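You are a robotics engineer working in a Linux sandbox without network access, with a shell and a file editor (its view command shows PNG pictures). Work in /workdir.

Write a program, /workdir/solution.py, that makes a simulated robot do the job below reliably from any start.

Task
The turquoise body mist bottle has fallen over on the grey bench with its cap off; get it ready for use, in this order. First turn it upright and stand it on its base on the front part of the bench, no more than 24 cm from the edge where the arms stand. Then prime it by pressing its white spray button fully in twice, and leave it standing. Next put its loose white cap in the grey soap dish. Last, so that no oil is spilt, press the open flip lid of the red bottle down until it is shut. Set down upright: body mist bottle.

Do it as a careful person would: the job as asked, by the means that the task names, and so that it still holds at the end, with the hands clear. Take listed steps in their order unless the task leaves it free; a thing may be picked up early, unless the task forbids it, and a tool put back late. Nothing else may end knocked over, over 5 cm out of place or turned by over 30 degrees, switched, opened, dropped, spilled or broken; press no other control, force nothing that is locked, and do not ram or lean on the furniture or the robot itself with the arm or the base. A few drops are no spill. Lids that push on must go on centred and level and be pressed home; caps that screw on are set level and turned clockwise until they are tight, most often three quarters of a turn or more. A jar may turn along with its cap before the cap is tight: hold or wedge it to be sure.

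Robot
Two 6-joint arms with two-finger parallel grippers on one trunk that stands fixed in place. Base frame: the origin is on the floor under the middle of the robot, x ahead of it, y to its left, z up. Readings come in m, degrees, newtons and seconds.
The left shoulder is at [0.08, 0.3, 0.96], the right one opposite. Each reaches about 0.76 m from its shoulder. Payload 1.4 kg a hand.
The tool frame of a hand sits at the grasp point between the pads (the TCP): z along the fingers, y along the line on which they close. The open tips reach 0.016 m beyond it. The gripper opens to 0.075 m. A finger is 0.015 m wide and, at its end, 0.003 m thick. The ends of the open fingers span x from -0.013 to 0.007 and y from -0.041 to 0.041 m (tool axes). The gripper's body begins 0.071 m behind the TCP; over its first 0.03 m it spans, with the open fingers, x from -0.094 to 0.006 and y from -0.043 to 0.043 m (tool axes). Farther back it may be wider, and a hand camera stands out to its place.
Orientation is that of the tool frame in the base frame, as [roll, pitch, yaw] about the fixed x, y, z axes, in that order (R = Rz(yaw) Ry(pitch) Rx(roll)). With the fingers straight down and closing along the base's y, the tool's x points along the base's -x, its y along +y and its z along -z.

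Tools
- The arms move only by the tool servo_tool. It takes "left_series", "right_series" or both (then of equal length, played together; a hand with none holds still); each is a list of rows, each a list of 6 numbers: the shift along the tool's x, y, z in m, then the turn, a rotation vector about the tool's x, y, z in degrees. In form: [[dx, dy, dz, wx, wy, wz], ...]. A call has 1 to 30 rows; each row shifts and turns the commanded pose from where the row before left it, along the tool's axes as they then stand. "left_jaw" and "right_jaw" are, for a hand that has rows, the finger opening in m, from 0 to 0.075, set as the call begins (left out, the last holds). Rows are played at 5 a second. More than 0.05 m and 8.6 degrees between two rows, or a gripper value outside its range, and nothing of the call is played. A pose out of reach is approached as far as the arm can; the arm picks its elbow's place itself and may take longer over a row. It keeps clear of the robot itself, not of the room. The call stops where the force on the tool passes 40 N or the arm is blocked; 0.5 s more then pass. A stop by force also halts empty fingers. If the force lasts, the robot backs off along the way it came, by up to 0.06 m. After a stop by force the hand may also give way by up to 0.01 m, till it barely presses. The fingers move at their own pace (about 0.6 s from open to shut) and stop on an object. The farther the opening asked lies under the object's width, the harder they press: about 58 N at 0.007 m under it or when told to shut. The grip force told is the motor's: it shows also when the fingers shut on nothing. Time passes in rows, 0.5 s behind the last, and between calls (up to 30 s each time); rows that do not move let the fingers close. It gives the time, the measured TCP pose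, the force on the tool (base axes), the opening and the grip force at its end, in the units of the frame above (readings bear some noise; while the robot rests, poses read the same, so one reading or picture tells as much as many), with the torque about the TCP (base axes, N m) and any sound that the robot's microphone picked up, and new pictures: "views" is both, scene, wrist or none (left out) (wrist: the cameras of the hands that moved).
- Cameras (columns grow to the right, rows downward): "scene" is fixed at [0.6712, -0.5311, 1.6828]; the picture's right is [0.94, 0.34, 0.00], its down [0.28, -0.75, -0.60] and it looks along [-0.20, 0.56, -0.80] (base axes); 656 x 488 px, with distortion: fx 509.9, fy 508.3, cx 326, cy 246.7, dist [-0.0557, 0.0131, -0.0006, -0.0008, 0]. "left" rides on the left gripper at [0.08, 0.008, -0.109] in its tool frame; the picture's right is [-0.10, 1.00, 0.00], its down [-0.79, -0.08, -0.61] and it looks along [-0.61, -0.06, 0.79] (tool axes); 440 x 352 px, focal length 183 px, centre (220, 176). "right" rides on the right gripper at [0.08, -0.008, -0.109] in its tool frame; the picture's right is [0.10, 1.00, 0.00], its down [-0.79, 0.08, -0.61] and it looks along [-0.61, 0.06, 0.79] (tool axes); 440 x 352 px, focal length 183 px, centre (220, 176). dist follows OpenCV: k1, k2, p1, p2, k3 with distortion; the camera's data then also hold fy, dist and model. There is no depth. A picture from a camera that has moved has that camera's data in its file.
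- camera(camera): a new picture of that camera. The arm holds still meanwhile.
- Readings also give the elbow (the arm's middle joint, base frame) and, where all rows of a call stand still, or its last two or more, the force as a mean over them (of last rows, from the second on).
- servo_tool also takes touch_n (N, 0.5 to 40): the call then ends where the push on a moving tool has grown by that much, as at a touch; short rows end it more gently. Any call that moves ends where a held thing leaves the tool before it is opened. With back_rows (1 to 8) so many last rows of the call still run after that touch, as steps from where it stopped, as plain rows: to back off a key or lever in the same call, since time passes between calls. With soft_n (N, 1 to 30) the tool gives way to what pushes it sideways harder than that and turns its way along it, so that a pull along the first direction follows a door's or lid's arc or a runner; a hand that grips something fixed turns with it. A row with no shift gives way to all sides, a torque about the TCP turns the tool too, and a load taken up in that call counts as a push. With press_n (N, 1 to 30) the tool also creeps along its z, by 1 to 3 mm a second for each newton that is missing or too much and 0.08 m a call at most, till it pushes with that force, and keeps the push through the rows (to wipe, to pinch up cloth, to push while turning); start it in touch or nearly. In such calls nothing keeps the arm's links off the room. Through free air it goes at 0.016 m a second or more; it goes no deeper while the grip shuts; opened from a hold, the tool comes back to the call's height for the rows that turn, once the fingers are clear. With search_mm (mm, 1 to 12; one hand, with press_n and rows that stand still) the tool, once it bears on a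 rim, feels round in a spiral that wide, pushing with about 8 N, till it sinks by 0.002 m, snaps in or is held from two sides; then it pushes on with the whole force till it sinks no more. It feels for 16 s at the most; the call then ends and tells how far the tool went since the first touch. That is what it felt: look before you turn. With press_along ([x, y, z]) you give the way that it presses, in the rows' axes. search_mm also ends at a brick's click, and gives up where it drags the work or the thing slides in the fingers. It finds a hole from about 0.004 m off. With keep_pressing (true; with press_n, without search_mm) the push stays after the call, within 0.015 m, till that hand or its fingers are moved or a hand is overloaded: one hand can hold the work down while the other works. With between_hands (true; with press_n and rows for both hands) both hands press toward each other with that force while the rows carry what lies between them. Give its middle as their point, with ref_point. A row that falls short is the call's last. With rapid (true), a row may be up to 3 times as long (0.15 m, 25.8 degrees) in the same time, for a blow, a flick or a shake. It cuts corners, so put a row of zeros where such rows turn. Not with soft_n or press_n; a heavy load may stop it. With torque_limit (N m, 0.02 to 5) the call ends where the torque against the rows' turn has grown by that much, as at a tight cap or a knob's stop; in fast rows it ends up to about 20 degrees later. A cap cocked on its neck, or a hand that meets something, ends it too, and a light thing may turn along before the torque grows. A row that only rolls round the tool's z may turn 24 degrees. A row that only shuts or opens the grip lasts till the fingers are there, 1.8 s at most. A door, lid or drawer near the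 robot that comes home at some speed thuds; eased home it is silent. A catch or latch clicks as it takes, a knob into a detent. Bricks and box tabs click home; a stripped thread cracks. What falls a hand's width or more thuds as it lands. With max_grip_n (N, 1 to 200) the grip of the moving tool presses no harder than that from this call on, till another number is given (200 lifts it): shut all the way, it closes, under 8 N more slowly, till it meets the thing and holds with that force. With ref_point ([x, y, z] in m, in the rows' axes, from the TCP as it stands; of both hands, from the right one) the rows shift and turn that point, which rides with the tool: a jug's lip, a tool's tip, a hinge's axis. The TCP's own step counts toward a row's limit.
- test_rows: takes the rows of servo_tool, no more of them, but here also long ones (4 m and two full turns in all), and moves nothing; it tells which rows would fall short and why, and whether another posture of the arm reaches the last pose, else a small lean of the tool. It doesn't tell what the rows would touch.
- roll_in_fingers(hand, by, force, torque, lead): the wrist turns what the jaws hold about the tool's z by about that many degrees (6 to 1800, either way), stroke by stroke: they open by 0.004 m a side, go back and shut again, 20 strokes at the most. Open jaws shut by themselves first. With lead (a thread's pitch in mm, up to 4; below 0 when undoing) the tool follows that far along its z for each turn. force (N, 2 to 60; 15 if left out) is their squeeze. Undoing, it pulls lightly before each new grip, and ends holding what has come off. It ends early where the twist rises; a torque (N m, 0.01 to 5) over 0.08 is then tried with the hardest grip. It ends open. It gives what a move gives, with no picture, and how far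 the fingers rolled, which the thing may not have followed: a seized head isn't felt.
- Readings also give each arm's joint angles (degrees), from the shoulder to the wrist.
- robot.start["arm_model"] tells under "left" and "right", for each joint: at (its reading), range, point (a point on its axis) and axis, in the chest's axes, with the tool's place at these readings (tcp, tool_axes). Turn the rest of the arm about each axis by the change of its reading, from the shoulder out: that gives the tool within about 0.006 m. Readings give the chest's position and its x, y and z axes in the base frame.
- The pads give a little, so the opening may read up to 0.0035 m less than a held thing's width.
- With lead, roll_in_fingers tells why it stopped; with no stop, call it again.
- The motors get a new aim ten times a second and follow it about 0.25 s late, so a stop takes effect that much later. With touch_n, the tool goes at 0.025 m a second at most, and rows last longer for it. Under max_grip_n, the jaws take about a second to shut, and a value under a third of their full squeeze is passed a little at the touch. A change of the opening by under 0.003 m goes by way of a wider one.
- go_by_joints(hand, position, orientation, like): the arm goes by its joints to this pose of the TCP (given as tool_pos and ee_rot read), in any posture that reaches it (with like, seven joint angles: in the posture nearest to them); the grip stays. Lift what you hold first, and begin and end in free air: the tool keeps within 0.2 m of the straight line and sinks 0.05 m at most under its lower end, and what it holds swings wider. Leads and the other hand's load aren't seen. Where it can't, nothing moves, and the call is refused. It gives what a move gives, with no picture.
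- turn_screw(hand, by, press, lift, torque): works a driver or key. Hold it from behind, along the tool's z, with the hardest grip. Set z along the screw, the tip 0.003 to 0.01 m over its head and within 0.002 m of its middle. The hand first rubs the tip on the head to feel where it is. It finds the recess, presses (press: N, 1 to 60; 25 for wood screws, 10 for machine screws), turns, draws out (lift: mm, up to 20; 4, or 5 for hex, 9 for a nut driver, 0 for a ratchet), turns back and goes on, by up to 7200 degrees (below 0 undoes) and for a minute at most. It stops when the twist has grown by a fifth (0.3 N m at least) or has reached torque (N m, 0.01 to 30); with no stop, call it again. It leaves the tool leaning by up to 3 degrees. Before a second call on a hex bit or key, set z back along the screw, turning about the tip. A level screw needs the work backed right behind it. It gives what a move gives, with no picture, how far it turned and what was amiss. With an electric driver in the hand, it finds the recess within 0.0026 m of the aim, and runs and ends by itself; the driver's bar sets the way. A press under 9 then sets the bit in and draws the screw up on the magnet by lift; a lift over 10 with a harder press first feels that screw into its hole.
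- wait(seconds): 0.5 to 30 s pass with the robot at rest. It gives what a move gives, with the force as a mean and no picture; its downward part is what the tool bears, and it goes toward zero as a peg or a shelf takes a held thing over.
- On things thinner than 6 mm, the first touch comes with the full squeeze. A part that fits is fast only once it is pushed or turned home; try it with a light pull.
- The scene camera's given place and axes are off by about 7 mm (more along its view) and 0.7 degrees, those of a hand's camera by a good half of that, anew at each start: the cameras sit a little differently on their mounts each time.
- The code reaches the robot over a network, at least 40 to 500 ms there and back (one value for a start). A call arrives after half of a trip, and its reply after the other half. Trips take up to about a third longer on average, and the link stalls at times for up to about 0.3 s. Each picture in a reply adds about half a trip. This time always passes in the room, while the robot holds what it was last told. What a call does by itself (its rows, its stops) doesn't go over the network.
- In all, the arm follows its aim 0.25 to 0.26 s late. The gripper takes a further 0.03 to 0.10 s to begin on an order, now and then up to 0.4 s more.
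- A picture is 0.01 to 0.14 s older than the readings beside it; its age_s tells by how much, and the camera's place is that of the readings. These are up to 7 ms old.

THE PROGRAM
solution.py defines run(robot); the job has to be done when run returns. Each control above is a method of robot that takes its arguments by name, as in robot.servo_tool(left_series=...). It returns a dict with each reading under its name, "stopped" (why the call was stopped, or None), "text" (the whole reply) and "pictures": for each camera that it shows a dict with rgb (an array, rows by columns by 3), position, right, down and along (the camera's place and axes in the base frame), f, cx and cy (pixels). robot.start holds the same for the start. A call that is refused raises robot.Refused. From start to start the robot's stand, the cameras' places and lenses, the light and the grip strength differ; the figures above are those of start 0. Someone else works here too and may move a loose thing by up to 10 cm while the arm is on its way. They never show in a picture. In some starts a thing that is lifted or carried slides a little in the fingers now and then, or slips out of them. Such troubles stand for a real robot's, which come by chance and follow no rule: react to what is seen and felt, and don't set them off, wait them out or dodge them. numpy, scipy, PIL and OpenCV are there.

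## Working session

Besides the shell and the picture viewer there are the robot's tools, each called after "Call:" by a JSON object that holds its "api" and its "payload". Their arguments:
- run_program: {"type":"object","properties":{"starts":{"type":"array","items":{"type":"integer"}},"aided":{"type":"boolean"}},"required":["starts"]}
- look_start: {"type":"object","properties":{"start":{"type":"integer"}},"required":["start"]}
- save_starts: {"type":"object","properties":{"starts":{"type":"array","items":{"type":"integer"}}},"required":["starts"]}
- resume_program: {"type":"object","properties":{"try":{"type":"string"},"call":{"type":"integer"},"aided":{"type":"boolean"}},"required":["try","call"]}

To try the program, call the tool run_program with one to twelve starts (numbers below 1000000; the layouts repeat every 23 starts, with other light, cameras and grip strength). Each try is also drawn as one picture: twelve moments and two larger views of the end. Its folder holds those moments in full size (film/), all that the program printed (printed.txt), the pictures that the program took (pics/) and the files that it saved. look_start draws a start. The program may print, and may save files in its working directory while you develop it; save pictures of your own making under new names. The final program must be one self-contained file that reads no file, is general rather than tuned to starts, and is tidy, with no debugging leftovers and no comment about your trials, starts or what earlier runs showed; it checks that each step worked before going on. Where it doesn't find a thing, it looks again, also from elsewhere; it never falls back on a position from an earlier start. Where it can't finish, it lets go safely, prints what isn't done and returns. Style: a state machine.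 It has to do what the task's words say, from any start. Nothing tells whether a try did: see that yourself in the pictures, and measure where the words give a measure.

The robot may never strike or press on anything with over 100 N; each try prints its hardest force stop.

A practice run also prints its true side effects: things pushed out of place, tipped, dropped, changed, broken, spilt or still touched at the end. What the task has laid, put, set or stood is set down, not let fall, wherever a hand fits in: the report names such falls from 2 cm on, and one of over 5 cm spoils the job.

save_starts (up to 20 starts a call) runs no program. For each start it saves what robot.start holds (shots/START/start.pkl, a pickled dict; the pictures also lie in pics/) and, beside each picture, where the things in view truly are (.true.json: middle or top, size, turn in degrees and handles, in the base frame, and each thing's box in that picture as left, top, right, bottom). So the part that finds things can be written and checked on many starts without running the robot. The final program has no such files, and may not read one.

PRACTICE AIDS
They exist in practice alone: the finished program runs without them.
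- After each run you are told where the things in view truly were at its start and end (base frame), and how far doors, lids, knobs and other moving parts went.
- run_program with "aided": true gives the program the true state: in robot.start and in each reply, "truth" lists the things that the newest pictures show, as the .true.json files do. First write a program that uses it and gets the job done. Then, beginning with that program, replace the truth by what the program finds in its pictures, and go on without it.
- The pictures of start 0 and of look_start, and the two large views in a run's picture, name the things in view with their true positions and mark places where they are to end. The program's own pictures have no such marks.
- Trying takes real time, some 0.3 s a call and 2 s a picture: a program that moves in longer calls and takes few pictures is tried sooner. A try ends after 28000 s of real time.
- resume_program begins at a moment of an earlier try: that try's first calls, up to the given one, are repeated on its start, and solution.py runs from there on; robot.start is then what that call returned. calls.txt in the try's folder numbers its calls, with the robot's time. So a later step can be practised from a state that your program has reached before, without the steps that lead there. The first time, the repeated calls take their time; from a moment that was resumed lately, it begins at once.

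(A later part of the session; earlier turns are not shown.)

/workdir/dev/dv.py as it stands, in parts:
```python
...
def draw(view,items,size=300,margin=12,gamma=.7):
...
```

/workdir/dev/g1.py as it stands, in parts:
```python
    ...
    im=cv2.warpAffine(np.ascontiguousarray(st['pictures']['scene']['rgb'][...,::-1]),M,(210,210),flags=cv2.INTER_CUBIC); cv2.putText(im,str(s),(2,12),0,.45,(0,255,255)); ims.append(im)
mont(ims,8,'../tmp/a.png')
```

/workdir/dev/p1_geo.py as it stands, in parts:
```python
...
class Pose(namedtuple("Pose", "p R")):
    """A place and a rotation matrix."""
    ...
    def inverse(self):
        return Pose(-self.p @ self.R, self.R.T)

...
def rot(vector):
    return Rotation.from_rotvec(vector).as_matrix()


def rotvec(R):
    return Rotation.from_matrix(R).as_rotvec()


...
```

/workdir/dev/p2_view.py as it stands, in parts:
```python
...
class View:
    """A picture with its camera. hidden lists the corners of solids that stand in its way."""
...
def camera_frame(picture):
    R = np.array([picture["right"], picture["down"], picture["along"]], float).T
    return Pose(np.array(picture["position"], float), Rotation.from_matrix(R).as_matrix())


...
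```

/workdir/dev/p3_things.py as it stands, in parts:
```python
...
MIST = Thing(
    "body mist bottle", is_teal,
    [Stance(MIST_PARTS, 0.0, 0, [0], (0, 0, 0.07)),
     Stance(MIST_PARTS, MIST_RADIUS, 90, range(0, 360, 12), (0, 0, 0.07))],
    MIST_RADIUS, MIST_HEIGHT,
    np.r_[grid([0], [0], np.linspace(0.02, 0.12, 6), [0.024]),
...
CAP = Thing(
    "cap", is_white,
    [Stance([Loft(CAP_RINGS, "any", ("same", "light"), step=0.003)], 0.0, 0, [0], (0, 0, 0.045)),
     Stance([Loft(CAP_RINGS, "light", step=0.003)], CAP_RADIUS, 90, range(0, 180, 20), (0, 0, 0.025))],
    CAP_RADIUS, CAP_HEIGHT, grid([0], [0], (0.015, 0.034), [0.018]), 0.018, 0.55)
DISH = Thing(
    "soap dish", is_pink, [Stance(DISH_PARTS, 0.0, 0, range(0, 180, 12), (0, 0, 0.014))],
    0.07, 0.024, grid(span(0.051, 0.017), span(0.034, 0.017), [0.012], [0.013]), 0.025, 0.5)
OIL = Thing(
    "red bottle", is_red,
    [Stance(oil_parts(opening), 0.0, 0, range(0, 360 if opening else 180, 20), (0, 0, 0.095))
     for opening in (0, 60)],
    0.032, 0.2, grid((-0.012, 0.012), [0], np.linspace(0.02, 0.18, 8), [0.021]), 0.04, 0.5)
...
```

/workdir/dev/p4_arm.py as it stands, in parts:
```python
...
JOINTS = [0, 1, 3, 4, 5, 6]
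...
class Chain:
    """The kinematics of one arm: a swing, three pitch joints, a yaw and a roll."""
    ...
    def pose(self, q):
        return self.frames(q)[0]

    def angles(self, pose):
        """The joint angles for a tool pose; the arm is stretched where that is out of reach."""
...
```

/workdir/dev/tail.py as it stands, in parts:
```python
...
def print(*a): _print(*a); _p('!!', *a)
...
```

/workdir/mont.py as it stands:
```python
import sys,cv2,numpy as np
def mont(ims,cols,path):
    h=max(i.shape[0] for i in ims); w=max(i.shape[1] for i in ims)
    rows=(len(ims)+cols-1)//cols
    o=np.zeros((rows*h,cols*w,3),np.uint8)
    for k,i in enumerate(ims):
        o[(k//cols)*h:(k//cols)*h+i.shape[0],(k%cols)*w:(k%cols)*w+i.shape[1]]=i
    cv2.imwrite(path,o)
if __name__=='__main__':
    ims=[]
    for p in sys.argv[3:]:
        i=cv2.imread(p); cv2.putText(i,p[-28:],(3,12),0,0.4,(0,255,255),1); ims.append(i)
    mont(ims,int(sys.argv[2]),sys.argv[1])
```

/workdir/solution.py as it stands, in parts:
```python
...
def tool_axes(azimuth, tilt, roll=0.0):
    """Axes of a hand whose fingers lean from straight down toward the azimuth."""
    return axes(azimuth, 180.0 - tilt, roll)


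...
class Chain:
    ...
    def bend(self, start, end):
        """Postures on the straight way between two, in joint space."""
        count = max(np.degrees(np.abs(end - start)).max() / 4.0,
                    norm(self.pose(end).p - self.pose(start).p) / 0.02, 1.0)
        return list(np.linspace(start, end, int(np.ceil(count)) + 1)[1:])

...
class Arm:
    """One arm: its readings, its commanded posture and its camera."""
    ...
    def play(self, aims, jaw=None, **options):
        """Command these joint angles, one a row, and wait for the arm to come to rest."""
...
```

```bash
cd /workdir; cat > dg.sh <<'E'
#!/bin/bash
# dg.sh run [keep letters]  compact debug
K=${2:-MCRD}
python3 - "$1" "$K" <<'P'
import sys,re
K=sys.argv[2]; out=[]
for l in open(sys.argv[1]+'/dbg.txt'):
    l=l.rstrip()
    for k in 'MCRD':
        if k not in K: l=re.sub(r' %s\[[-0-9,]*\] t\S+'%k,'',l)
    if 'M' not in K: l=re.sub(r' b=\S+','',l)
    if 'R' not in K: l=re.sub(r' l=\S+','',l)
    if l.startswith('      miss'):
        out[-1]+=' '+(l if 'q' in K else l.split(' dq')[0]).strip(); continue
    out.append(l)
print('\n'.join(re.sub(r' +',' ',x).replace('[ ','[') for x in out))
P
E
chmod +x dg.sh; ./dg.sh runs/010_start0 M | sed -n 1,75p | cut -c1-190
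```

```text
 search body mist bottle st1 sup0.89 seen1.00 p[633. 176. 871.] tilt89.9 az-180 err[3.5 -4.4 -0.5]
 search red bottle st1 sup0.77 seen1.00 p[673. -65. 851.] tilt0.3 az-1 err[2.6 -4.9 0.1]
 search soap dish st0 sup0.67 seen1.00 p[673. -255. 850.] tilt0.0 az4 err[2.5 -5.1 0.1]
 search cap st0 sup0.78 seen1.00 p[573. -165. 850.] tilt0.4 az-0 err[2.9 -4.7 0.1]
 2 t9 pick_mist/take/travel l n23 [506.6 174.5 945.6] g74.9 | M[549,180,872] t90 b=-0.0 miss [-0.2 -0.8 -0.6]
 track body mist bottle st1 sup0.78 seen0.93 p[634. 178. 874.] tilt91.1 az179 err[4.2 -0.2 0.9]
 4 t11 pick_mist/take/glide l n2 [505.2 181.5 945. ] g74.9 | M[549,180,872] t90 b=-0.0 miss [-1.6 0.7 -0.6]
 5 t13 pick_mist/take/glide l n6 [535.1 181. 906.4] g74.9 | M[549,180,872] t90 b=-0.0 miss [-0.4 0.8 0.1]
 track body mist bottle st1 sup0.65 seen0.85 p[633. 180. 875.] tilt90.8 az179 err[2.6 1.3 1.3]
 7 t15 pick_mist/take/glide l n5 [559.8 179.6 875.7] g74.9 | M[549,180,872] t90 b=-0.0 miss [2.2 -1.6 1.3]
 8 t16 pick_mist/take/settle l n2 [556.2 183.2 873.8] g74.9 | M[549,180,872] t90 b=-0.0 miss [-1.4 2. -0.6]
 9 t17 pick_mist/take/settle l n2 [556.7 179. 874.1] g74.9 | M[549,180,872] t90 b=-0.0 miss [-0.9 -2.2 -0.3]
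 10 t18 pick_mist/take/settle l n2 [557.9 183. 874.4] g74.9 | M[549,180,872] t90 b=-0.0 miss [0.3 1.8 0. ]
 11 t19 pick_mist/take/settle l n2 [558.4 179. 873.9] g74.9 | M[549,180,872] t90 b=-0.0 miss [0.8 -2.2 -0.5]
 12 t21 pick_mist/take/grip l n6 [558.4 178.9 873.9] g43.8 | M[549,180,872] t90 b=-0.0
 13 t23 pick_mist/take/glide l n4 [552.2 180.2 889.3] g43.8 | M[542,182,887] t88 b=-0.0 miss [-6.2 1.3 -9.6]
 14 t24 pick_mist/take/settle l n2 [558.3 180.9 897.8] g43.8 | M[548,181,896] t90 b=-0.0 miss [-0.1 2. -1.1]
 15 t30 stand_mist/carry l n25 [551.2 272.8 957.2] g43.8 | M[553,276,967] t1 b=-0.0 miss [2.4 2.4 -1.9]
 held body mist bottle st1 sup0.40 seen0.56 p[549. 280. 883.] tilt4.4 az-76 err[-2.6 -1.6 -3.5]
 slid [-3.9 0.4 -4.6] swung 2.5
 17 t31 stand_mist/set_down/glide l n2 [548.3 270.6 947.8] g43.8 | M[550,274,958] t1 b=-0.0 miss [-0.5 0.2 -1.3]
 18 t32 stand_mist/set_down/lower l n2 [549.3 270.7 944.2] g43.8 | M[551,274,954] t1 b=-0.0 miss [1. 0.1 1.4]
 19 t33 stand_mist/set_down/lower l n2 [549.4 270.8 937.7] g43.8 | M[551,274,948] t2 b=-0.0 miss [1.1 0.2 -0.1]
 20 t34 stand_mist/set_down/lower l n2 [548.7 270.9 929.3] g43.8 | M[550,274,939] t2 b=-0.0 miss [0.4 0.3 -3.5]
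 21 t35 stand_mist/set_down/lower l n2 [549. 270.7 928. ] g43.8 | M[550,274,937] t1 b=-0.0 miss [0.7 0.1 0.2]
 22 t36 stand_mist/set_down/lower l n2 [549.6 270.8 922.8] g43.8 | M[551,274,933] t1 b=-0.0 miss [1.3 0.2 0. ]
 23 t37 stand_mist/set_down/lower l n2 [549.1 271. 921. ] g43.8 | M[551,274,931] t1 b=-0.0 miss [0.8 0.4 3.2]
 24 t38 stand_mist/set_down/lower l n2 [550.5 269.1 921. ] g43.8 | M[552,274,932] t2 b=-0.0 miss [2.2 -1.5 8.2]
 25 t39 stand_mist/set_down/lower l n2 [550.7 268.9 921.4] g43.8 | M[552,274,932] t2 b=-0.0 miss [0.2 -0.2 2.4]
 26 t41 stand_mist/set_down/let_go/grip l n6 [552. 268.8 921.6] g74.9 | M[553,272,931] t0 b=-0.0
 27 t44 stand_mist/set_down/let_go/glide l n8 [531.7 325.9 985.5] g74.9 | M[553,272,931] t0 b=-0.0 miss [2.3 -0.3 11.3]
 28 t50 review/park/travel l n27 [341.3 330.3 928.5] g74.9 | M[553,272,931] t0 b=-0.0 miss [1.3 0.3 -1.5]
 search body mist bottle st0 sup0.77 seen1.00 p[556. 267. 849.] tilt0.3 az-0 err[3.1 -5.2 -1.4]
 search red bottle st1 sup0.76 seen1.00 p[673. -65. 851.] tilt0.2 az-1 err[2.6 -4.9 0.2]
 search soap dish st0 sup0.68 seen1.00 p[673. -255. 850.] tilt0.1 az2 err[2.5 -4.8 -0.2]
 search cap st0 sup0.78 seen1.00 p[573. -165. 850.] tilt0.4 az-0 err[2.9 -4.6 0.2]
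 30 t56 prime/travel l n17 [521.1 267.7 1098.1] g0.0 | M[553,272,931] t0 b=-0.0 miss [-1.4 -0.8 -1.9]
 track body mist bottle st0 sup0.66 seen0.86 p[554. 279. 848.] tilt2.9 az0 err[3.1 3.3 -1.9]
 32 t58 prime/glide l n6 [554.7 271.1 1056.5] g0.0 | M[553,272,931] t0 b=-0.0 miss [0.2 0.2 1.1]
 track body mist bottle st0 sup0.66 seen0.80 p[553. 280. 849.] tilt2.9 az0 err[1.9 4.8 -1.1]
 34 t59 prime/settle l n2 [553.5 273. 1049.6] g0.0 | M[553,272,931] t0 b=-0.0 miss [0.3 0.7 -4.6]
 35 t60 prime/settle l n2 [553.7 271.6 1055.6] g0.0 | M[553,272,931] t0 b=-0.0 miss [0.5 -0.7 1.4]
 36 t61 prime/settle l n2 [553.8 272.7 1056.9] g0.0 | M[553,272,931] t0 b=-0.0 miss [0.6 0.4 2.7]
 37 t62 prime/settle l n2 [550.3 272.1 1052.8] g0.0 | M[553,272,931] t0 b=-0.0 miss [-2.9 -0.2 -1.4]
 38 t64 prime/glide l n4 [554.4 273.4 1048.7] g0.0 | M[553,272,931] t0 b=-0.0 miss [1.5 0.6 4.5]
 39 t65 prime/press_button/push l n5 [553.5 272.1 1046.4] g0.0 | M[552,271,931] t0 b=0.0006
 40 t67 prime/press_button/push l n5 [552.8 272. 1042.3] g0.0 click | M[552,271,931] t0 b=0.0034
 41 t68 prime/press_button/push l n3 [552. 272.4 1039.7] g0.0 | M[552,271,931] t0 b=0.005
 42 t69 prime/press_button/push l n3 [551.4 271.6 1039. ] g0.0 | M[552,271,931] t0 b=0.005
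 43 t71 prime/press_button/ease l n6 [555. 272.5 1048.8] g0.0 | M[552,271,931] t0 b=-0.0
 44 t73 prime/press_button/glide l n4 [555. 272.8 1058.7] g0.0 | M[552,271,931] t0 b=-0.0 miss [0.6 -0.6 -2. ]
 45 t74 prime/glide l n2 [552.4 271.6 1051.8] g0.0 | M[552,271,931] t0 b=-0.0 miss [-0.8 -0.7 -4.4]
 46 t75 prime/settle l n2 [556.1 274.4 1062.5] g0.0 | M[552,271,931] t0 b=-0.0 miss [2.9 2.1 6.3]
 47 t76 prime/settle l n2 [550. 269.8 1052.3] g0.0 | M[552,271,931] t0 b=-0.0 miss [-3.2 -2.5 -3.9]
 48 t77 prime/settle l n2 [554.7 273. 1057.4] g0.0 | M[552,271,931] t0 b=-0.0 miss [1.5 0.7 1.2]
 49 t78 prime/settle l n2 [553.4 271.8 1054.7] g0.0 | M[552,271,931] t0 b=-0.0 miss [0.2 -0.5 -1.5]
 track body mist bottle st0 sup0.65 seen0.77 p[552. 279. 849.] tilt3.3 az0 err[3.1 3.7 -1.5]
 51 t79 prime/settle l n2 [553.2 269.1 1055.5] g0.0 | M[552,271,931] t0 b=-0.0 miss [-1.1 -0.8 1.7]
 52 t80 prime/settle l n2 [554. 271.4 1055.9] g0.0 | M[552,271,931] t0 b=-0.0 miss [-0.3 1.5 2.1]
 53 t81 prime/settle l n2 [554.9 268.9 1052.8] g0.0 | M[552,271,931] t0 b=-0.0 miss [0.6 -1. -1. ]
 54 t82 prime/settle l n2 [555.4 272.4 1052.9] g0.0 | M[552,271,931] t0 b=-0.0 miss [1.1 2.5 -0.9]
 55 t84 prime/glide l n5 [554.8 269.8 1048.6] g0.0 | M[553,271,931] t0 b=-0.0 miss [0.8 -0.6 4.8]
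 56 t85 prime/press_button/push l n5 [553.9 270.3 1046.2] g0.0 | M[552,271,931] t0 b=0.0009
 57 t87 prime/press_button/push l n5 [551.9 269.8 1042.5] g0.0 click | M[552,271,931] t1 b=0.003
 58 t88 prime/press_button/push l n3 [551.9 270. 1039.7] g0.0 | M[552,271,931] t0 b=0.0049
 59 t89 prime/press_button/push l n3 [551.5 270. 1038.8] g0.0 | M[552,271,931] t0 b=0.005
 60 t91 prime/press_button/ease l n6 [554. 270.1 1047.9] g0.0 | M[552,271,931] t0 b=-0.0
 61 t93 prime/press_button/glide l n5 [553.2 269.5 1057. ] g0.0 | M[552,271,931] t0 b=-0.0 miss [-1.6 -0.3 -3.6]
 62 t94 prime/glide l n6 [526.8 271.2 1102.8] g0.0 | M[552,271,931] t0 b=-0.0 miss [0.7 -0.2 -1.9]
 63 t99 review/park/travel l n18 [341.3 330.2 933.1] g0.0 | M[552,271,931] t0 b=-0.0 miss [1.3 0.2 3.1]
 search body mist bottle st0 sup0.77 seen1.00 p[556. 267. 848.] tilt0.3 az-0 err[3.8 -4. -1.5]
 search red bottle st1 sup0.77 seen1.00 p[673. -65. 851.] tilt0.3 az-1 err[2.6 -5. 0.1]
 search soap dish st0 sup0.68 seen1.00 p[672. -255. 850.] tilt0.1 az-179 err[2.5 -4.8 0. ]
 search cap st0 sup0.79 seen1.00 p[573. -165. 850.] tilt0.4 az-0 err[2.9 -4.7 0.2]
 65 t104 pick_cap/take/travel r n15 [505.2 -147.3 938.7] g64.0 | M[552,271,931] t0 b=-0.0 miss [-1.2 -0.7 -1.9]
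```

```bash
cd /workdir; ./dg.sh runs/010_start0 C | sed -n 75,112p | cut -c1-190; echo; ./dg.sh runs/010_start2 C | grep -n -A42 'pick_cap/take/travel' | head -64 | cut -c1-190
```

```text
 65 t104 pick_cap/take/travel r n15 [505.2 -147.3 938.7] g64.0 | C[570,-160,874] t0 miss [-1.2 -0.7 -1.9]
 track cap st0 sup0.75 seen1.00 p[569. -163. 841.] tilt2.3 az-0 err[-0.4 -2.4 -8.8]
 67 t106 pick_cap/take/glide r n2 [501.3 -141.1 932.8] g64.0 | C[570,-160,874] t0 miss [-0.8 -0.2 -0.1]
 68 t108 pick_cap/take/glide r n6 [541.7 -152.1 899.8] g64.0 | C[570,-160,874] t0 miss [1.3 0.8 0.4]
 69 t109 pick_cap/take/settle r n2 [540.9 -154. 899.1] g64.0 | C[570,-160,874] t0 miss [0.5 -1.1 -0.3]
 70 t110 pick_cap/take/settle r n2 [540. -150.7 899.7] g64.0 | C[570,-160,874] t0 miss [-0.4 2.2 0.3]
 71 t111 pick_cap/take/settle r n2 [539.4 -154.5 899.4] g64.0 | C[570,-160,874] t0 miss [-1. -1.6 0. ]
 72 t112 pick_cap/take/settle r n2 [542.3 -152.2 900.7] g64.0 | C[570,-160,874] t0 miss [1.9 0.7 1.3]
 track cap st0 sup0.78 seen1.00 p[572. -166. 842.] tilt2.4 az-0 err[2.5 -4.8 -7.1]
 74 t114 pick_cap/take/glide r n5 [570.5 -164.5 874.7] g64.0 | C[570,-160,874] t0 miss [-2. -0.1 -0.7]
 75 t115 pick_cap/take/settle r n2 [573.3 -164.6 875.8] g64.0 | C[570,-160,874] t0 miss [0.8 -0.2 0.4]
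 76 t119 pick_cap/take/grip r n6 [574. -164.9 875.3] g32.3 | C[570,-160,875] t0
 77 t120 pick_cap/take/glide r n4 [575. -164.9 898.9] g32.3 | C[571,-160,898] t0 miss [1. 0. -1.4]
 search soap dish st0 sup0.70 seen1.00 p[672. -255. 850.] tilt0.1 az2 err[2.4 -4.5 -0.3]
 79 t124 place_cap/carry r n13 [672.4 -254.7 935.7] g32.3 | C[668,-250,935] t2 miss [-0.8 0.1 1.5]
 track soap dish st0 sup0.55 seen0.81 p[675. -258. 840.] tilt1.3 az3 err[5.1 -8.4 -10.3]
 held cap st0 sup0.60 seen0.56 p[671. -254. 904.] tilt1.7 az0 err[4.1 -4.6 -6.7]
 slid [-0.9 0.1 -1.2] swung 1.8
 82 t127 place_cap/set_down/glide r n3 [674.9 -258.3 911.1] g32.3 | C[671,-253,910] t2 miss [-0.3 0.3 -1.6]
 83 t128 place_cap/set_down/lower r n2 [674.5 -258.7 907.2] g32.3 | C[670,-254,907] t2 miss [-0.4 -0.4 1.1]
 84 t129 place_cap/set_down/lower r n2 [674.4 -257.1 902.9] g32.3 | C[670,-254,902] t2 miss [-0.5 1.2 1.8]
 85 t130 place_cap/set_down/lower r n2 [674.7 -258.2 898.8] g32.3 | C[671,-253,898] t2 miss [-0.2 0.1 2.7]
 86 t131 place_cap/set_down/lower r n2 [674.7 -258.7 891.5] g32.3 | C[671,-254,891] t3 miss [-0.2 -0.4 0.4]
 87 t132 place_cap/set_down/lower r n2 [675.7 -257.5 890.9] g32.3 | C[672,-255,890] t3 miss [0.8 0.8 4.8]
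 88 t133 place_cap/set_down/lower r n2 [677.5 -259. 890.9] g32.3 | C[674,-255,891] t3 miss [2.6 -0.7 9.8]
 89 t134 place_cap/set_down/lower r n2 [679.3 -258.5 891.3] g32.3 | C[676,-254,891] t4 miss [1.8 0.5 2.4]
 90 t136 place_cap/set_down/let_go/grip r n6 [679.1 -258.5 891.1] g64.3 | C[678,-268,887] t15
 91 t138 place_cap/set_down/let_go/glide r n8 [621.9 -242.8 946.5] g64.3 | C[698,-277,884] t58 miss [0.5 -0.3 0.2]
 track cap st0 sup0.38 seen1.00 p[695. -270. 861.] tilt2.0 az-0 err[-2.9 8. 1.5]
 search cap st1 sup0.52 seen1.00 p[733. -293. 876.] tilt90.0 az152 err[13. -4.5 -8.1]
!! place_cap: the cap is no longer where it was seen
 93 t141 recover/glide r n7 [590.9 -234.8 1000.1] g64.3 | C[698,-277,884] t58 miss [-0.1 -0.5 -0.4]
 94 t144 review/park/travel r n15 [338.8 -329.3 931.5] g64.3 | C[698,-277,884] t58 miss [-1.2 0.7 1.5]
 search body mist bottle st0 sup0.77 seen1.00 p[556. 268. 849.] tilt0.4 az-0 err[3.7 -4. -1.5]
 search red bottle st1 sup0.79 seen1.00 p[673. -65. 851.] tilt0.3 az-1 err[2.6 -5. 0.1]
 search soap dish st0 sup0.52 seen1.00 p[678. -255. 850.] tilt0.0 az8 err[7.6 -4.7 -0. ]
 search cap st1 sup0.65 seen1.00 p[710. -298. 866.] tilt90.0 az113 err[2.5 1.3 -17.7]
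!! pick_cap: no hand can take the cap to the dish

83: 72 t117 pick_cap/take/travel r n17 [506.3 -114. 938.2] g64.0 | C[570,-110,874] t0 miss [-0.2 0.8 -0.9]
84- track cap st0 sup0.77 seen0.96 p[570. -102. 864.] tilt4.2 az0 err[-2. 9. 14.1]
85- 74 t119 pick_cap/take/glide r n4 [512.8 -88.1 940.1] g64.0 | C[570,-110,874] t0 miss [1.2 0.8 1.9]
86- 75 t121 pick_cap/take/glide r n4 [533.5 -96.6 918.2] g64.0 | C[570,-110,874] t0 miss [-2.3 -2.6 -2. ]
87- 76 t122 pick_cap/take/settle r n2 [537.6 -91.1 921.9] g64.0 | C[570,-110,874] t0 miss [1.8 2.9 1.7]
88- 77 t123 pick_cap/take/settle r n2 [534.2 -96.1 915.6] g64.0 | C[570,-110,874] t0 miss [-1.6 -2.1 -4.6]
89- 78 t124 pick_cap/take/settle r n2 [535.5 -93.9 922.9] g64.0 | C[570,-110,874] t0 miss [-0.3 0.1 2.7]
90- 79 t125 pick_cap/take/settle r n2 [537.3 -94.8 922.7] g64.0 | C[570,-110,874] t0 miss [1.5 -0.8 2.5]
91- track cap st0 sup0.78 seen1.00 p[571. -105. 863.] tilt3.8 az0 err[-0.9 5.6 13. ]
92- 81 t127 pick_cap/take/glide r n5 [569.3 -102.6 894.2] g64.0 | C[570,-110,874] t0 miss [0.8 1.6 -1.3]
93- 82 t128 pick_cap/take/settle r n2 [567.6 -104.1 892.4] g64.0 | C[570,-110,874] t0 miss [-0.9 0.1 -3.1]
94- 83 t129 pick_cap/take/settle r n2 [568.5 -105.2 897. ] g64.0 | C[570,-110,874] t0 miss [-0. -1. 1.5]
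95- 84 t130 pick_cap/take/settle r n2 [567. -104.7 897.3] g64.0 | C[570,-110,874] t0 miss [-1.5 -0.5 1.8]
96- 85 t131 pick_cap/take/settle r n2 [570. -104.4 893.7] g64.0 | C[570,-110,874] t0 miss [1.5 -0.2 -1.8]
97- 86 t135 pick_cap/take/grip r n6 [569.2 -105.1 891.2] g32.4 | C[570,-109,875] t0
98- 87 t137 pick_cap/take/glide r n4 [569. -105.2 916.1] g32.4 | C[570,-109,898] t0 miss [-0.2 -0.1 -0.1]
99- search soap dish st0 sup0.72 seen1.00 p[672. -216. 847.] tilt0.3 az1 err[2.4 -15.7 -2.6]
100- 89 t140 place_cap/carry r n11 [674.4 -216.2 930.7] g32.4 | C[674,-216,913] t4 miss [0.7 -0.3 1.2]
101- track soap dish st0 sup0.48 seen1.00 p[677. -202. 859.] tilt2.6 az4 err[6.4 -1.8 8.5]
102- search soap dish st0 sup0.29 seen1.00 p[680. -201. 852.] tilt1.5 az13 err[10.5 -1.4 2. ]
103-!! place_cap: the soap dish is no longer where it was seen
104- 91 t143 recover/lower r n2 [673. -216. 923.] g32.4 | C[673,-216,905] t5 miss [-1.4 0.2 -2.7]
105- 92 t144 recover/lower r n2 [671.1 -216. 911.8] g32.4 | C[670,-216,894] t5 miss [-3.3 0.2 -8.9]
106- 93 t145 recover/lower r n2 [672.8 -216.7 913.1] g32.4 | C[672,-216,895] t5 miss [-1.6 -0.5 -2.6]
107- 94 t146 recover/lower r n2 [674.6 -216.2 907.4] g32.4 | C[674,-216,890] t5 miss [0.2 -0. -3.3]
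108- 95 t147 recover/lower r n2 [674.5 -216.3 907.1] g32.4 | C[674,-216,890] t5 miss [0.1 -0.1 1.4]
109- 96 t148 recover/lower r n2 [680.1 -215.2 906.7] g32.4 | C[680,-215,889] t4 miss [5.7 1. 6. ]
110- 97 t149 recover/lower r n2 [680.6 -215.1 906.5] g32.4 | C[681,-215,889] t4 miss [6.2 1.1 10.8]
111- 98 t150 recover/lower r n2 [683.7 -215.1 907. ] g32.4 | C[684,-214,889] t4 miss [3.1 -0. 2.5]
112- 99 t152 recover/let_go/grip r n6 [682.6 -215.2 906. ] g64.5 | C[685,-223,885] t25
113-100 t155 recover/let_go/glide r n8 [622.6 -202.9 959.5] g64.5 | C[685,-223,885] t25 miss [-1.5 1. -2.1]
114-101 t157 recover/glide r n7 [591. -197.9 1014.3] g64.5 | C[685,-223,885] t25 miss [-0.5 -0.8 0.3]
115-102 t161 review/park/travel r n16 [340.3 -329.7 932.5] g64.5 | C[685,-223,885] t25 miss [0.3 0.3 2.5]
116- search body mist bottle st0 sup0.70 seen1.00 p[565. 298. 846.] tilt0.7 az-0 err[6.6 -30.5 -3.8]
117- search red bottle st1 sup0.75 seen1.00 p[673. -28. 847.] tilt0.9 az-0 err[2.5 -18.9 -3.9]
118- search soap dish st0 sup0.46 seen1.00 p[685. -214. 849.] tilt0.2 az6 err[15.2 -14. -1.2]
119- search cap st1 sup0.49 seen1.00 p[706. -224. 866.] tilt90.0 az162 err[-2.5 7.1 -19.2]
120-104 t165 pick_cap/need/travel l n14 [400.4 224.4 1051.5] g0.0 | C[685,-223,885] t25 miss [0.4 4.4 -8.5]
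121-105 t166 pick_cap/need/travel/settle l n2 [399. 222.7 1052.4] g0.0 | C[685,-223,885] t25 miss [-1. 2.7 -7.6]
122-106 t167 pick_cap/need/travel/settle l n2 [398.7 221.7 1054.5] g0.0 | C[685,-223,885] t25 miss [-1.3 1.7 -5.5]
123- search soap dish st0 sup0.61 seen1.00 p[667. -207. 853.] tilt2.9 az165 err[-2.7 -7.3 2.8]
124-108 t171 pick_cap/need/park/travel l n13 [357.7 335.5 938.1] g0.0 | C[685,-223,885] t25 miss [17.7 5.5 8.1]
125-109 t172 pick_cap/need/park/travel/settle l n2 [341.1 329.7 931.2] g0.0 | C[685,-223,885] t25 miss [1.1 -0.3 1.2]
```

```bash
cd /workdir/dev; cat > j1.py <<'E'
from dv import *
def load(run):
    L,V,st=pickle.load(open(f'../runs/{run}/log.pkl','rb')); return L,V,st
def tp(r,side): return Pose(np.array(r[side+'_tool_pos']),Rotation.from_euler('xyz',r[side+'_ee_rot'],degrees=True).as_matrix())
def series(run,side):
    L,V,st=load(run); c=Chain(st,side); cmd=tp(st,side); q=c.angles(cmd); out=[]
    for n,where,name,k,r,T in L:
        if side+'_series' in k:
            A=[c.angles(cmd)]
            for row in k[side+'_series']:
                cmd=cmd@Pose(np.array(row[:3]),rot(np.radians(row[3:]))); A.append(c.angles(cmd))
            q1=c.angles(tp(r,side)); out.append((n,where,np.degrees(A),np.degrees(q),np.degrees(q1),np.array(r[side+'_joint angles'])[JOINTS])); q=q1
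    return out
if __name__=='__main__':
    for n,where,A,q0,q1,jr in series(sys.argv[1],sys.argv[2]):
        if int(sys.argv[3])<=n<=int(sys.argv[4]):
            print('%3d %-8s'%(n,where.split('/')[-1][:8]),' | '.join('%6.2f %6.2f %5.2f'%(A[-1][j]-A[0][j],q1[j]-q0[j],A[-1][j]-q1[j]) for j in range(6)))
E
echo "dcmd dq lead"; python3 j1.py 010_start0 left 4 12; python3 j1.py 010_start0 left 17 23; python3 j1.py 010_start0 left 30 37;  python3 j1.py 010_start0 left 44 54; python3 j1.py 010_start2 right 72 87
```

```text
dcmd dq lead
  4 glide     -1.25  -0.82 -0.32 |  -1.62  -1.99 -0.47 |   2.86   3.54 -0.05 |  -2.98  -3.37 -0.18 |  -1.76  -0.96 -0.44 |  -3.31  -3.33 -0.02
  5 glide     -1.12  -1.35 -0.10 |   9.59   8.17  0.95 |  -3.71  -2.79 -0.97 |  -5.50  -5.31 -0.37 |  -0.70  -1.13 -0.01 |  -0.14  -0.11 -0.05
  7 glide     -0.66  -0.56 -0.20 |   6.81   6.88  0.88 |  -3.07  -3.26 -0.77 |  -3.71  -4.13  0.05 |   0.01  -0.03  0.03 |  -0.52  -0.53 -0.04
  8 settle    -0.10  -0.14 -0.16 |  -1.43  -0.06 -0.49 |   1.11   0.14  0.20 |   1.12   0.95  0.23 |   0.74   0.48  0.28 |   0.01   0.12 -0.15
  9 settle     0.40   0.24  0.00 |  -0.01   0.04 -0.53 |   0.05  -0.03  0.27 |  -1.23  -0.35 -0.65 |  -1.14  -0.62 -0.24 |  -0.11  -0.02 -0.25
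 10 settle    -0.56  -0.32 -0.24 |  -0.04  -0.04 -0.54 |   0.07   0.06  0.28 |  -0.18  -0.15 -0.68 |   0.88   0.40  0.23 |  -0.09  -0.20 -0.14
 11 settle     0.48   0.18  0.06 |  -0.01  -0.07 -0.48 |   0.01   0.43 -0.14 |  -0.03  -0.91  0.20 |  -0.92  -0.60 -0.09 |   0.80   0.47  0.19
 12 grip       0.00   0.01  0.05 |   0.00   0.01 -0.49 |   0.00  -0.01 -0.14 |   0.00   0.01  0.20 |   0.00   0.01 -0.10 |   0.00   0.01  0.18
 17 glide     -0.08  -0.09 -0.20 |   0.97   1.01  0.27 |   1.39   1.47 -0.18 |  -1.27  -1.32 -0.50 |  -1.96  -1.73 -2.18 |  -1.21  -1.01 -0.01
 18 lower      0.00   0.01 -0.21 |   0.35   0.47  0.15 |   0.57   0.11  0.28 |  -0.93  -0.68 -0.75 |   0.00  -0.09 -2.09 |   0.00  -0.03  0.03
 19 lower     -0.00   0.01 -0.22 |   0.37   0.41  0.12 |   0.55   0.77  0.06 |  -0.92  -1.09 -0.58 |   0.70   0.10 -1.49 |   0.70   0.69  0.03
 20 lower      0.00  -0.04 -0.18 |   0.39   0.68 -0.18 |   0.52   0.81 -0.22 |  -0.91  -1.29 -0.20 |  -0.00  -0.02 -1.47 |  -0.70  -0.54 -0.13
 21 lower      0.02   0.04 -0.20 |  -0.96  -0.14 -1.00 |   0.50   0.59 -0.32 |  -0.90  -1.03 -0.06 |   0.00   0.05 -1.52 |   0.00   0.14 -0.27
 22 lower     -0.02  -0.02 -0.19 |   1.78   0.69  0.10 |   0.47   0.18 -0.03 |  -0.89  -0.81 -0.14 |  -0.70  -0.21 -2.01 |   0.00  -0.23 -0.05
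 23 lower      0.00  -0.04 -0.15 |   0.43   0.07  0.46 |   0.45   0.32  0.10 |  -0.88  -0.36 -0.66 |   0.70  -0.00 -1.30 |  -0.00  -0.10  0.06
 30 travel     9.48   9.64  0.13 |  22.04  20.69  0.69 | -63.94 -62.75 -0.84 |  13.72  13.25  0.31 |   0.42   0.69  0.07 |   5.87   5.70  0.10
 32 glide     -1.11  -0.95 -0.03 |   3.42   3.65  0.46 |   6.53   4.98  0.70 | -10.23  -9.12 -0.79 |  -1.30  -1.26  0.02 |  -1.72  -1.52 -0.09
 34 settle     0.02   0.06 -0.07 |  -2.21  -0.88 -0.87 |   1.90   2.95 -0.34 |  -1.07  -1.78 -0.08 |   1.25   0.99  0.28 |   1.06   0.70  0.26
 35 settle    -0.04  -0.03 -0.08 |   1.39   0.10  0.43 |  -1.97  -1.39 -0.92 |   1.41   0.81  0.53 |  -1.14  -0.72 -0.14 |  -1.05  -0.59 -0.19
 36 settle    -0.01  -0.00 -0.09 |  -1.42  -0.28 -0.71 |   1.27   0.26  0.09 |  -0.79  -0.28  0.03 |   0.98   0.49  0.35 |   0.95   0.41  0.35
 37 settle    -0.01  -0.01 -0.09 |   1.58   0.15  0.72 |   0.09   0.25 -0.06 |   0.89   0.81  0.11 |  -0.91  -0.36 -0.20 |  -0.86  -0.26 -0.25
 44 glide      0.01  -0.00  0.10 |   2.10   1.48  0.66 |  -5.59  -4.80 -0.55 |   4.06   3.53  0.34 |   0.35   0.10  0.48 |  -0.35  -0.00 -0.16
 45 glide      0.23   0.12  0.20 |   0.01   0.24  0.43 |   1.25   0.75 -0.05 |   0.26   0.32  0.28 |   0.01   0.01  0.48 |   0.84   0.42  0.26
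 46 settle    -0.42  -0.20 -0.02 |  -1.59  -0.31 -0.84 |  -1.34  -1.29 -0.10 |  -0.75  -0.31 -0.16 |   0.00   0.26  0.22 |  -0.98  -0.71 -0.00
 47 settle     0.50   0.32  0.16 |   1.45   0.07  0.53 |   1.79   1.42  0.26 |   0.95   0.71  0.08 |  -0.96  -0.54 -0.20 |   1.14   0.74  0.40
 48 settle    -0.54  -0.31 -0.08 |   0.02   0.35  0.20 |  -1.48  -1.29  0.07 |  -1.16  -0.26 -0.82 |   0.98   0.14  0.65 |  -1.00  -0.49 -0.10
 49 settle     0.49   0.25  0.16 |  -1.69  -0.17 -1.32 |   1.65   0.75  0.97 |  -0.20  -0.19 -0.83 |   0.14   0.42  0.37 |   0.90   0.45  0.35
 51 settle     0.18   0.19  0.15 |  -0.08  -0.82 -0.59 |   0.43   1.36  0.04 |  -0.55  -1.14 -0.25 |  -0.80  -0.35 -0.08 |  -0.00   0.07  0.27
 52 settle    -0.01  -0.01  0.14 |   2.10   0.72  0.80 |  -1.85  -1.36 -0.44 |   1.29   0.94  0.10 |   0.95   0.73  0.14 |  -0.78  -0.25 -0.26
 53 settle    -0.01   0.03  0.10 |   0.02  -0.04  0.86 |   1.35   0.82  0.09 |  -1.05  -0.77 -0.17 |  -1.18  -0.65 -0.39 |   0.87   0.35  0.26
 54 settle    -0.39  -0.30  0.01 |   0.07   1.20 -0.27 |  -1.31  -2.23  1.01 |   1.12   1.74 -0.79 |   0.87   0.22  0.26 |  -0.88  -0.41 -0.21
 72 travel    30.95  30.80  0.15 |  -6.54  -5.59 -0.95 |   6.58   5.71  0.87 | -41.65 -40.79 -0.86 |  31.57  30.98  0.59 |  30.77  30.32  0.45
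 74 glide      3.71   3.75  0.11 |   3.92   2.36  0.60 |  -2.19  -1.05 -0.27 |  -3.65  -4.38 -0.13 |   5.11   5.28  0.42 |   0.83   0.96  0.33
 75 glide     -2.75  -2.48 -0.16 |   4.93   4.67  0.85 |  -2.69  -2.06 -0.90 |  -2.71  -2.63 -0.22 |  -2.50  -1.76 -0.31 |  -2.88  -2.31 -0.25
 76 settle     0.45   0.26  0.03 |   0.26   0.60  0.51 |  -0.63  -1.45 -0.07 |  -0.08   0.18 -0.48 |  -0.04   0.00 -0.36 |   0.82   0.32  0.26
 77 settle    -0.53  -0.36 -0.14 |  -1.71  -0.28 -0.92 |   1.74   1.49  0.18 |  -0.26  -0.54 -0.21 |  -0.04  -0.39 -0.00 |  -0.90  -0.50 -0.14
 78 settle     0.55   0.27  0.14 |  -0.07  -0.41 -0.57 |  -1.59  -0.62 -0.79 |   0.97   0.32  0.44 |   1.05   0.55  0.50 |   1.00   0.43  0.43
 79 settle    -0.44  -0.21 -0.09 |   1.71   0.17  0.96 |  -0.05  -0.12 -0.72 |  -0.75  -0.27 -0.04 |  -0.90  -0.12 -0.29 |  -0.83  -0.19 -0.21
 81 glide     -3.15  -3.00 -0.24 |   6.98   7.46  0.49 |  -4.77  -5.30 -0.19 |  -2.68  -2.45 -0.27 |  -2.51  -2.33 -0.46 |  -2.55  -2.36 -0.40
 82 settle    -0.15  -0.08 -0.31 |  -1.84  -0.17 -1.18 |   1.45   0.52  0.73 |  -0.22  -0.08 -0.41 |  -0.18  -0.17 -0.47 |  -0.19  -0.27 -0.32
 83 settle    -0.07  -0.23 -0.15 |  -0.31  -0.79 -0.70 |   0.00   0.65  0.08 |  -0.14  -0.79  0.23 |  -0.01  -0.28 -0.20 |   0.78   0.05  0.41
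 84 settle     0.52   0.26  0.11 |   1.84   0.19  0.95 |  -1.57  -0.75 -0.74 |   1.34   1.36  0.21 |   0.97   0.52  0.26 |   0.03   0.10  0.35
 85 settle    -0.46  -0.23 -0.12 |   0.29   0.60  0.63 |   1.02   0.09  0.19 |  -1.42  -1.22  0.01 |  -0.94  -0.45 -0.23 |  -0.76  -0.35 -0.07
 86 grip       0.00  -0.12  0.01 |   0.00   0.14  0.49 |   0.00   0.06  0.14 |   0.00   0.21 -0.20 |   0.00  -0.39  0.16 |   0.00  -0.17  0.10
 87 glide     -0.00   0.02 -0.01 |  -3.13  -2.00 -0.65 |  -3.77  -2.69 -0.95 |   5.74   4.59  0.95 |   0.00   0.06  0.10 |  -0.00  -0.04  0.14
```

```bash
cd /workdir/dev; cat > v1.py <<'E'
from dv import *
TH={t.name:t for t in (MIST,CAP,DISH,OIL)}
def mkview(v):
    w=View(v['pic'],Pose(*v['frame'])); w.free=v['free']; return w
def views(run): return pickle.load(open(f'../runs/{run}/log.pkl','rb'))[1]
if __name__=='__main__':
    ims=[]
    for a in sys.argv[2:]:
        run,sel=a.split(':')
        for v in views(run):
            if (str(v['n']) in sel.split(',') or sel in v['thing']) and v['pic']['rgb'].shape[1]==440:
                th=TH[v['thing']]; im=draw(mkview(v),[(th.stances[v['stance']].parts,Pose(*v['pose']))],size=int(sys.argv[1]),margin=25)
                cv2.putText(im,'%s %d %s %.2f'%(run[:3]+run[9:],v['n'],v['tag'],v['sup']),(3,14),0,.5,(0,255,255)); ims.append(im)
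    mont(ims,min(len(ims),1700//int(sys.argv[1])),'../tmp/a.png')
E
python3 v1.py 420 010_start0:3,6,16,33,73,80,81,92 010_start2:90
```

```text
(no output)
```

View /workdir/tmp/a.png

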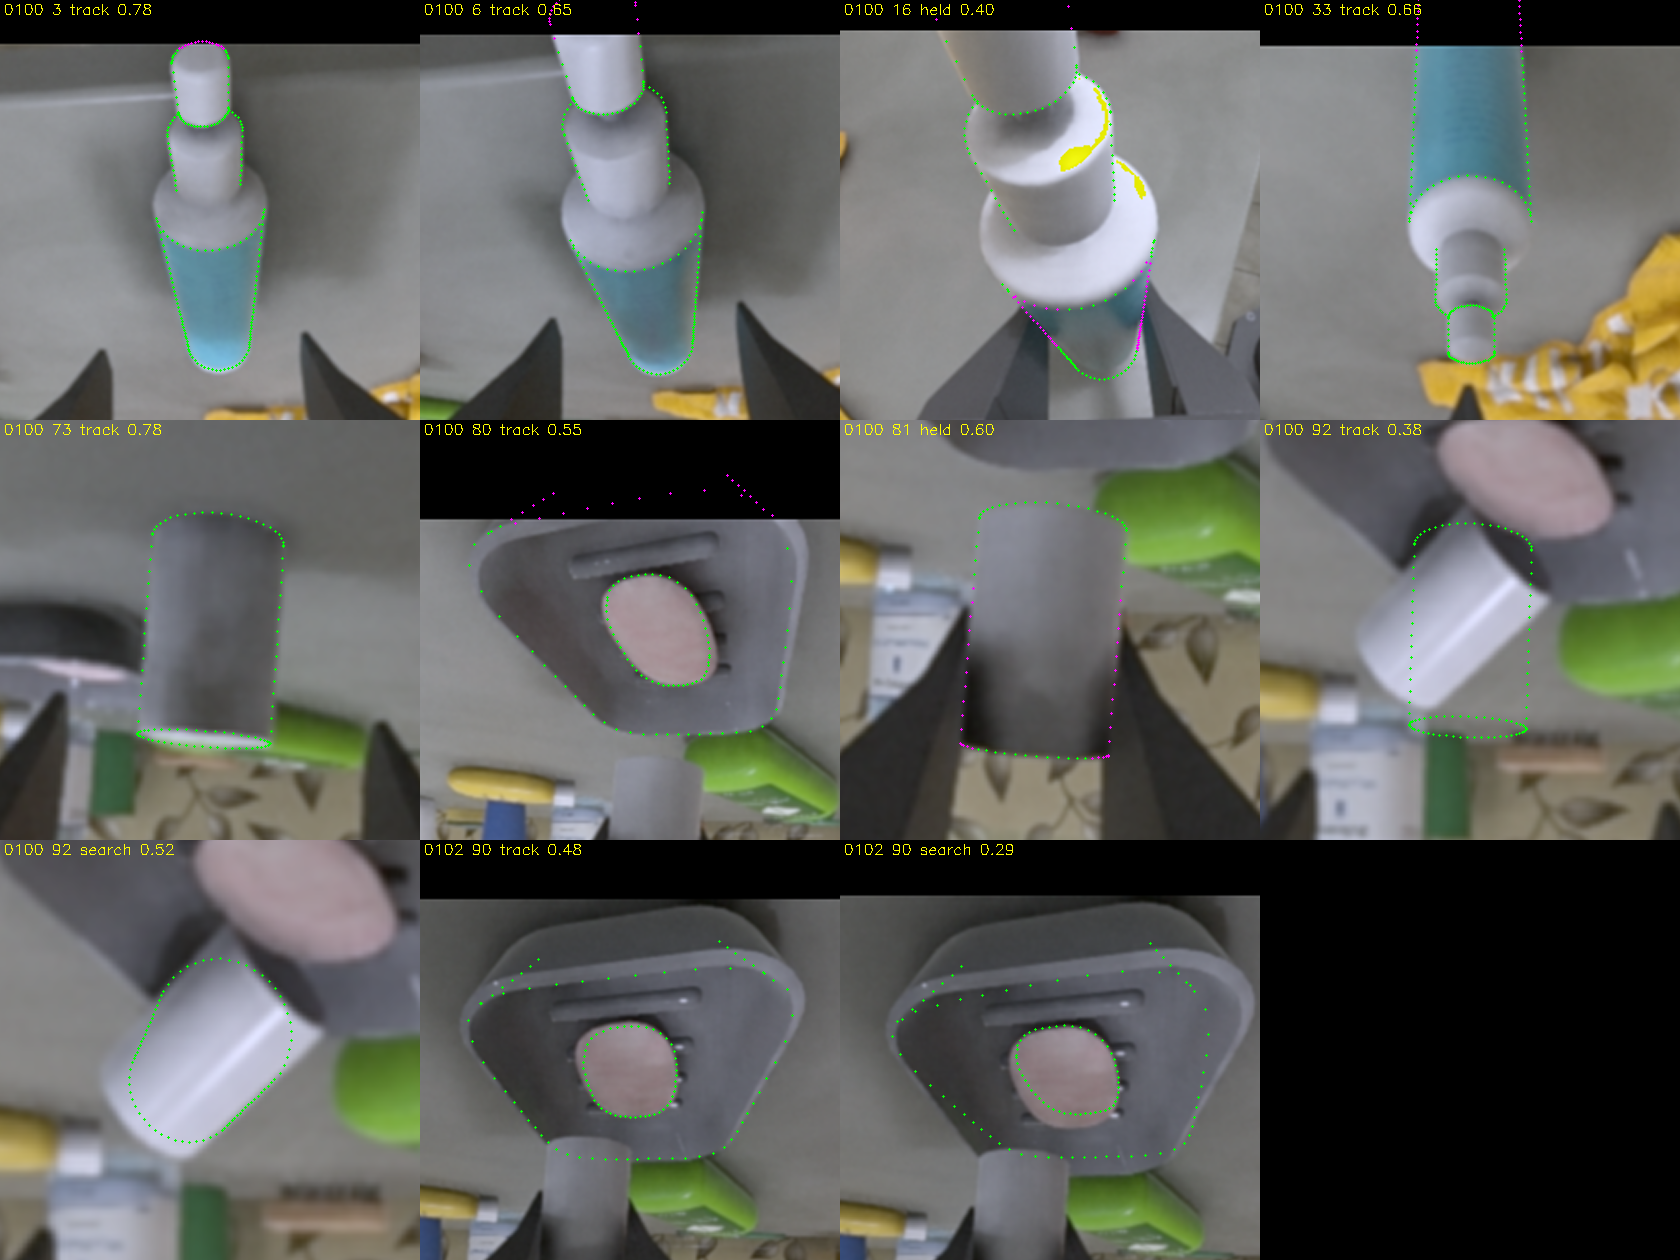

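```bash
cd /workdir/dev; cat > j2.py <<'E'
from j1 import *
for run,side in (('010_start0','left'),('010_start2','right')):
    S=series(run,side); D=np.array([q1-jr for n,w,A,q0,q1,jr in S]); print(D.mean(0),D.std(0))
    L,V,st=load(run); c=Chain(st,side)
    E=[];C=[]
    for n,where,name,k,r,T in L:
        if side+'_series' in k:
            f=c.pose(np.radians(r[side+'_joint angles'])[JOINTS]); p=tp(r,side); E.append(np.r_[(p.p-f.p)*1000,np.degrees(rotvec(p.R@f.R.T))])
    print(np.mean(E,0),np.std(E,0))
    byn={l[0]:l for l in L}
    for v in V:
        r=byn[v['n']][4]
        if byn[v['n']][3].get('camera')==side:
            f=c.pose(np.radians(r[side+'_joint angles'])[JOINTS]); cam=camera_frame(v['pic']); a=f.inverse()@cam; b=tp(r,side).inverse()@cam
            print(v['n'],a.p*1000,np.degrees(rotvec(a.R)).round(2),'|',b.p*1000,np.degrees(rotvec(b.R)).round(2))
    print(byn[3][4][side+'_joint angles'],byn[2][4][side+'_joint angles'],byn[3][4][side+'_tool_pos'],byn[2][4][side+'_tool_pos'],byn[3][4][side+'_ee_rot'],byn[2][4][side+'_ee_rot'])
E
python3 j2.py
```

```text
[ 0.0094  0.0092 -0.0145  0.0184 -0.0015  0.0056] [0.029  0.0606 0.1044 0.0843 0.0468 0.0566]
[-0.013  -0.0884 -0.0135 -0.0051  0.015  -0.0063] [0.204  0.2582 0.2892 0.0417 0.0521 0.0537]Traceback (most recent call last):
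  File "/workdir/dev/j2.py", line 14, in <module>
    f=c.pose(np.radians(r[side+'_joint angles'])[JOINTS]); cam=camera_frame(v['pic']); a=f.inverse()@cam; b=tp(r,side).inverse()@cam
                        ~^^^^^^^^^^^^^^^^^^^^^^
KeyError: 'left_joint angles'
```

```bash
cd /workdir/dev; cat > e6.py <<'E'

def run(robot):
    import pickle
    arm=Arm(robot,'left'); c=arm.chain; out=[]
    P=Pose(np.array([.52,.3,1.06]),tool_axes(0,42)); q0=c.angles(P)
    arm.play(c.bend(arm.aim,q0))
    def go(tag,aims):
        b=arm.q.copy(); a0=arm.aim.copy(); arm.play(aims); out.append((tag,np.degrees(arm.aim-a0),np.degrees(arm.q-b),np.degrees(arm.aim-arm.q),(arm.pose.p-c.pose(arm.aim).p)*1000))
    for i in range(5): go('still',[arm.aim])
    d=np.radians([1.5,2,-2,2,2,2])
    for n in (1,4,12):
        for i in range(5):
            go('up%d'%n,list(np.linspace(arm.aim,q0+d,n+1)[1:])); go('dn%d'%n,list(np.linspace(arm.aim,q0-d,n+1)[1:]))
    for i in range(3): go('still',[arm.aim])
    for i in range(12): go('step',[arm.aim+d*.15])
    for i in range(12): go('stepb',[arm.aim-d*.15])
    f=np.radians([.2,.75,-.5,.4,.4,.4])
    for i in range(8):
        go('away',[q0+d*(-1)**i]*2)
        go('dither',[q0+f*a*(-1)**k for k,a in enumerate(np.linspace(2,.5,8)) for _ in range(2)]+[q0])
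    pickle.dump(out,open('o.pkl','wb'))
E
cat p[0-4]_*.py e6.py > ../solution.py
```

```text
(no output)
```

Call:
{"api": "run_program", "payload": {"starts": [2], "aided": true}}

```text
start 2: the program ran to its end; ended at 141 s after 79 calls; force stops 0; side effects: none; picture: runs/011_start2/film.png
truly, at the start (base frame, m): body mist bottle middle [0.549, 0.23, 0.872], turned -90.0 degrees; bench front top [0.598, 0.0, 0.85], turned -180.0 degrees; body mist spray button middle [0.456, 0.23, 0.872], slid to -0.0 (shut 0.0, open 0.005); spray cap middle [0.57, -0.11, 0.874], turned -180.0 degrees; soap dish middle [0.67, -0.2, 0.862], turned -180.0 degrees; hair oil flip lid middle [0.67, 0.003, 1.031], turned to 60.0 degrees (shut 0.0, open 150.0); soap sliver middle [0.67, -0.2, 0.863], turned -174.0 degrees; hair oil bottle middle [0.67, -0.01, 0.932], turned 0.0 degrees; top bench drawer middle [0.727, 0.502, 0.729], slid to -0.0 (shut 0.0, open 0.475)
truly, at the end (base frame, m): body mist bottle middle [0.549, 0.23, 0.872], turned -90.0 degrees; bench front top [0.598, 0.0, 0.85], turned -180.0 degrees; body mist spray button middle [0.456, 0.23, 0.872], slid to -0.0 (shut 0.0, open 0.005); spray cap middle [0.57, -0.11, 0.874], turned -180.0 degrees; soap dish middle [0.67, -0.2, 0.862], turned -180.0 degrees; hair oil flip lid middle [0.67, 0.003, 1.031], turned to 60.0 degrees (shut 0.0, open 150.0); soap sliver middle [0.67, -0.2, 0.863], turned -174.0 degrees; hair oil bottle middle [0.67, -0.01, 0.932], turned 0.0 degrees; top bench drawer middle [0.727, 0.502, 0.729], slid to -0.0 (shut 0.0, open 0.475)
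truly, parts that move: body mist spray button slides from 0 (shut) to 5 (open) mm: -0 at the start, -0 to -0 on the way, -0 at the end; hair oil flip lid turns from 0 (shut) to 150 (open) degrees: 60 at the start, 60 to 60 on the way, 60 at the end; top bench drawer slides from 0 (shut) to 475 (open) mm: -0 at the start, -0 to -0 on the way, -0 at the end
```

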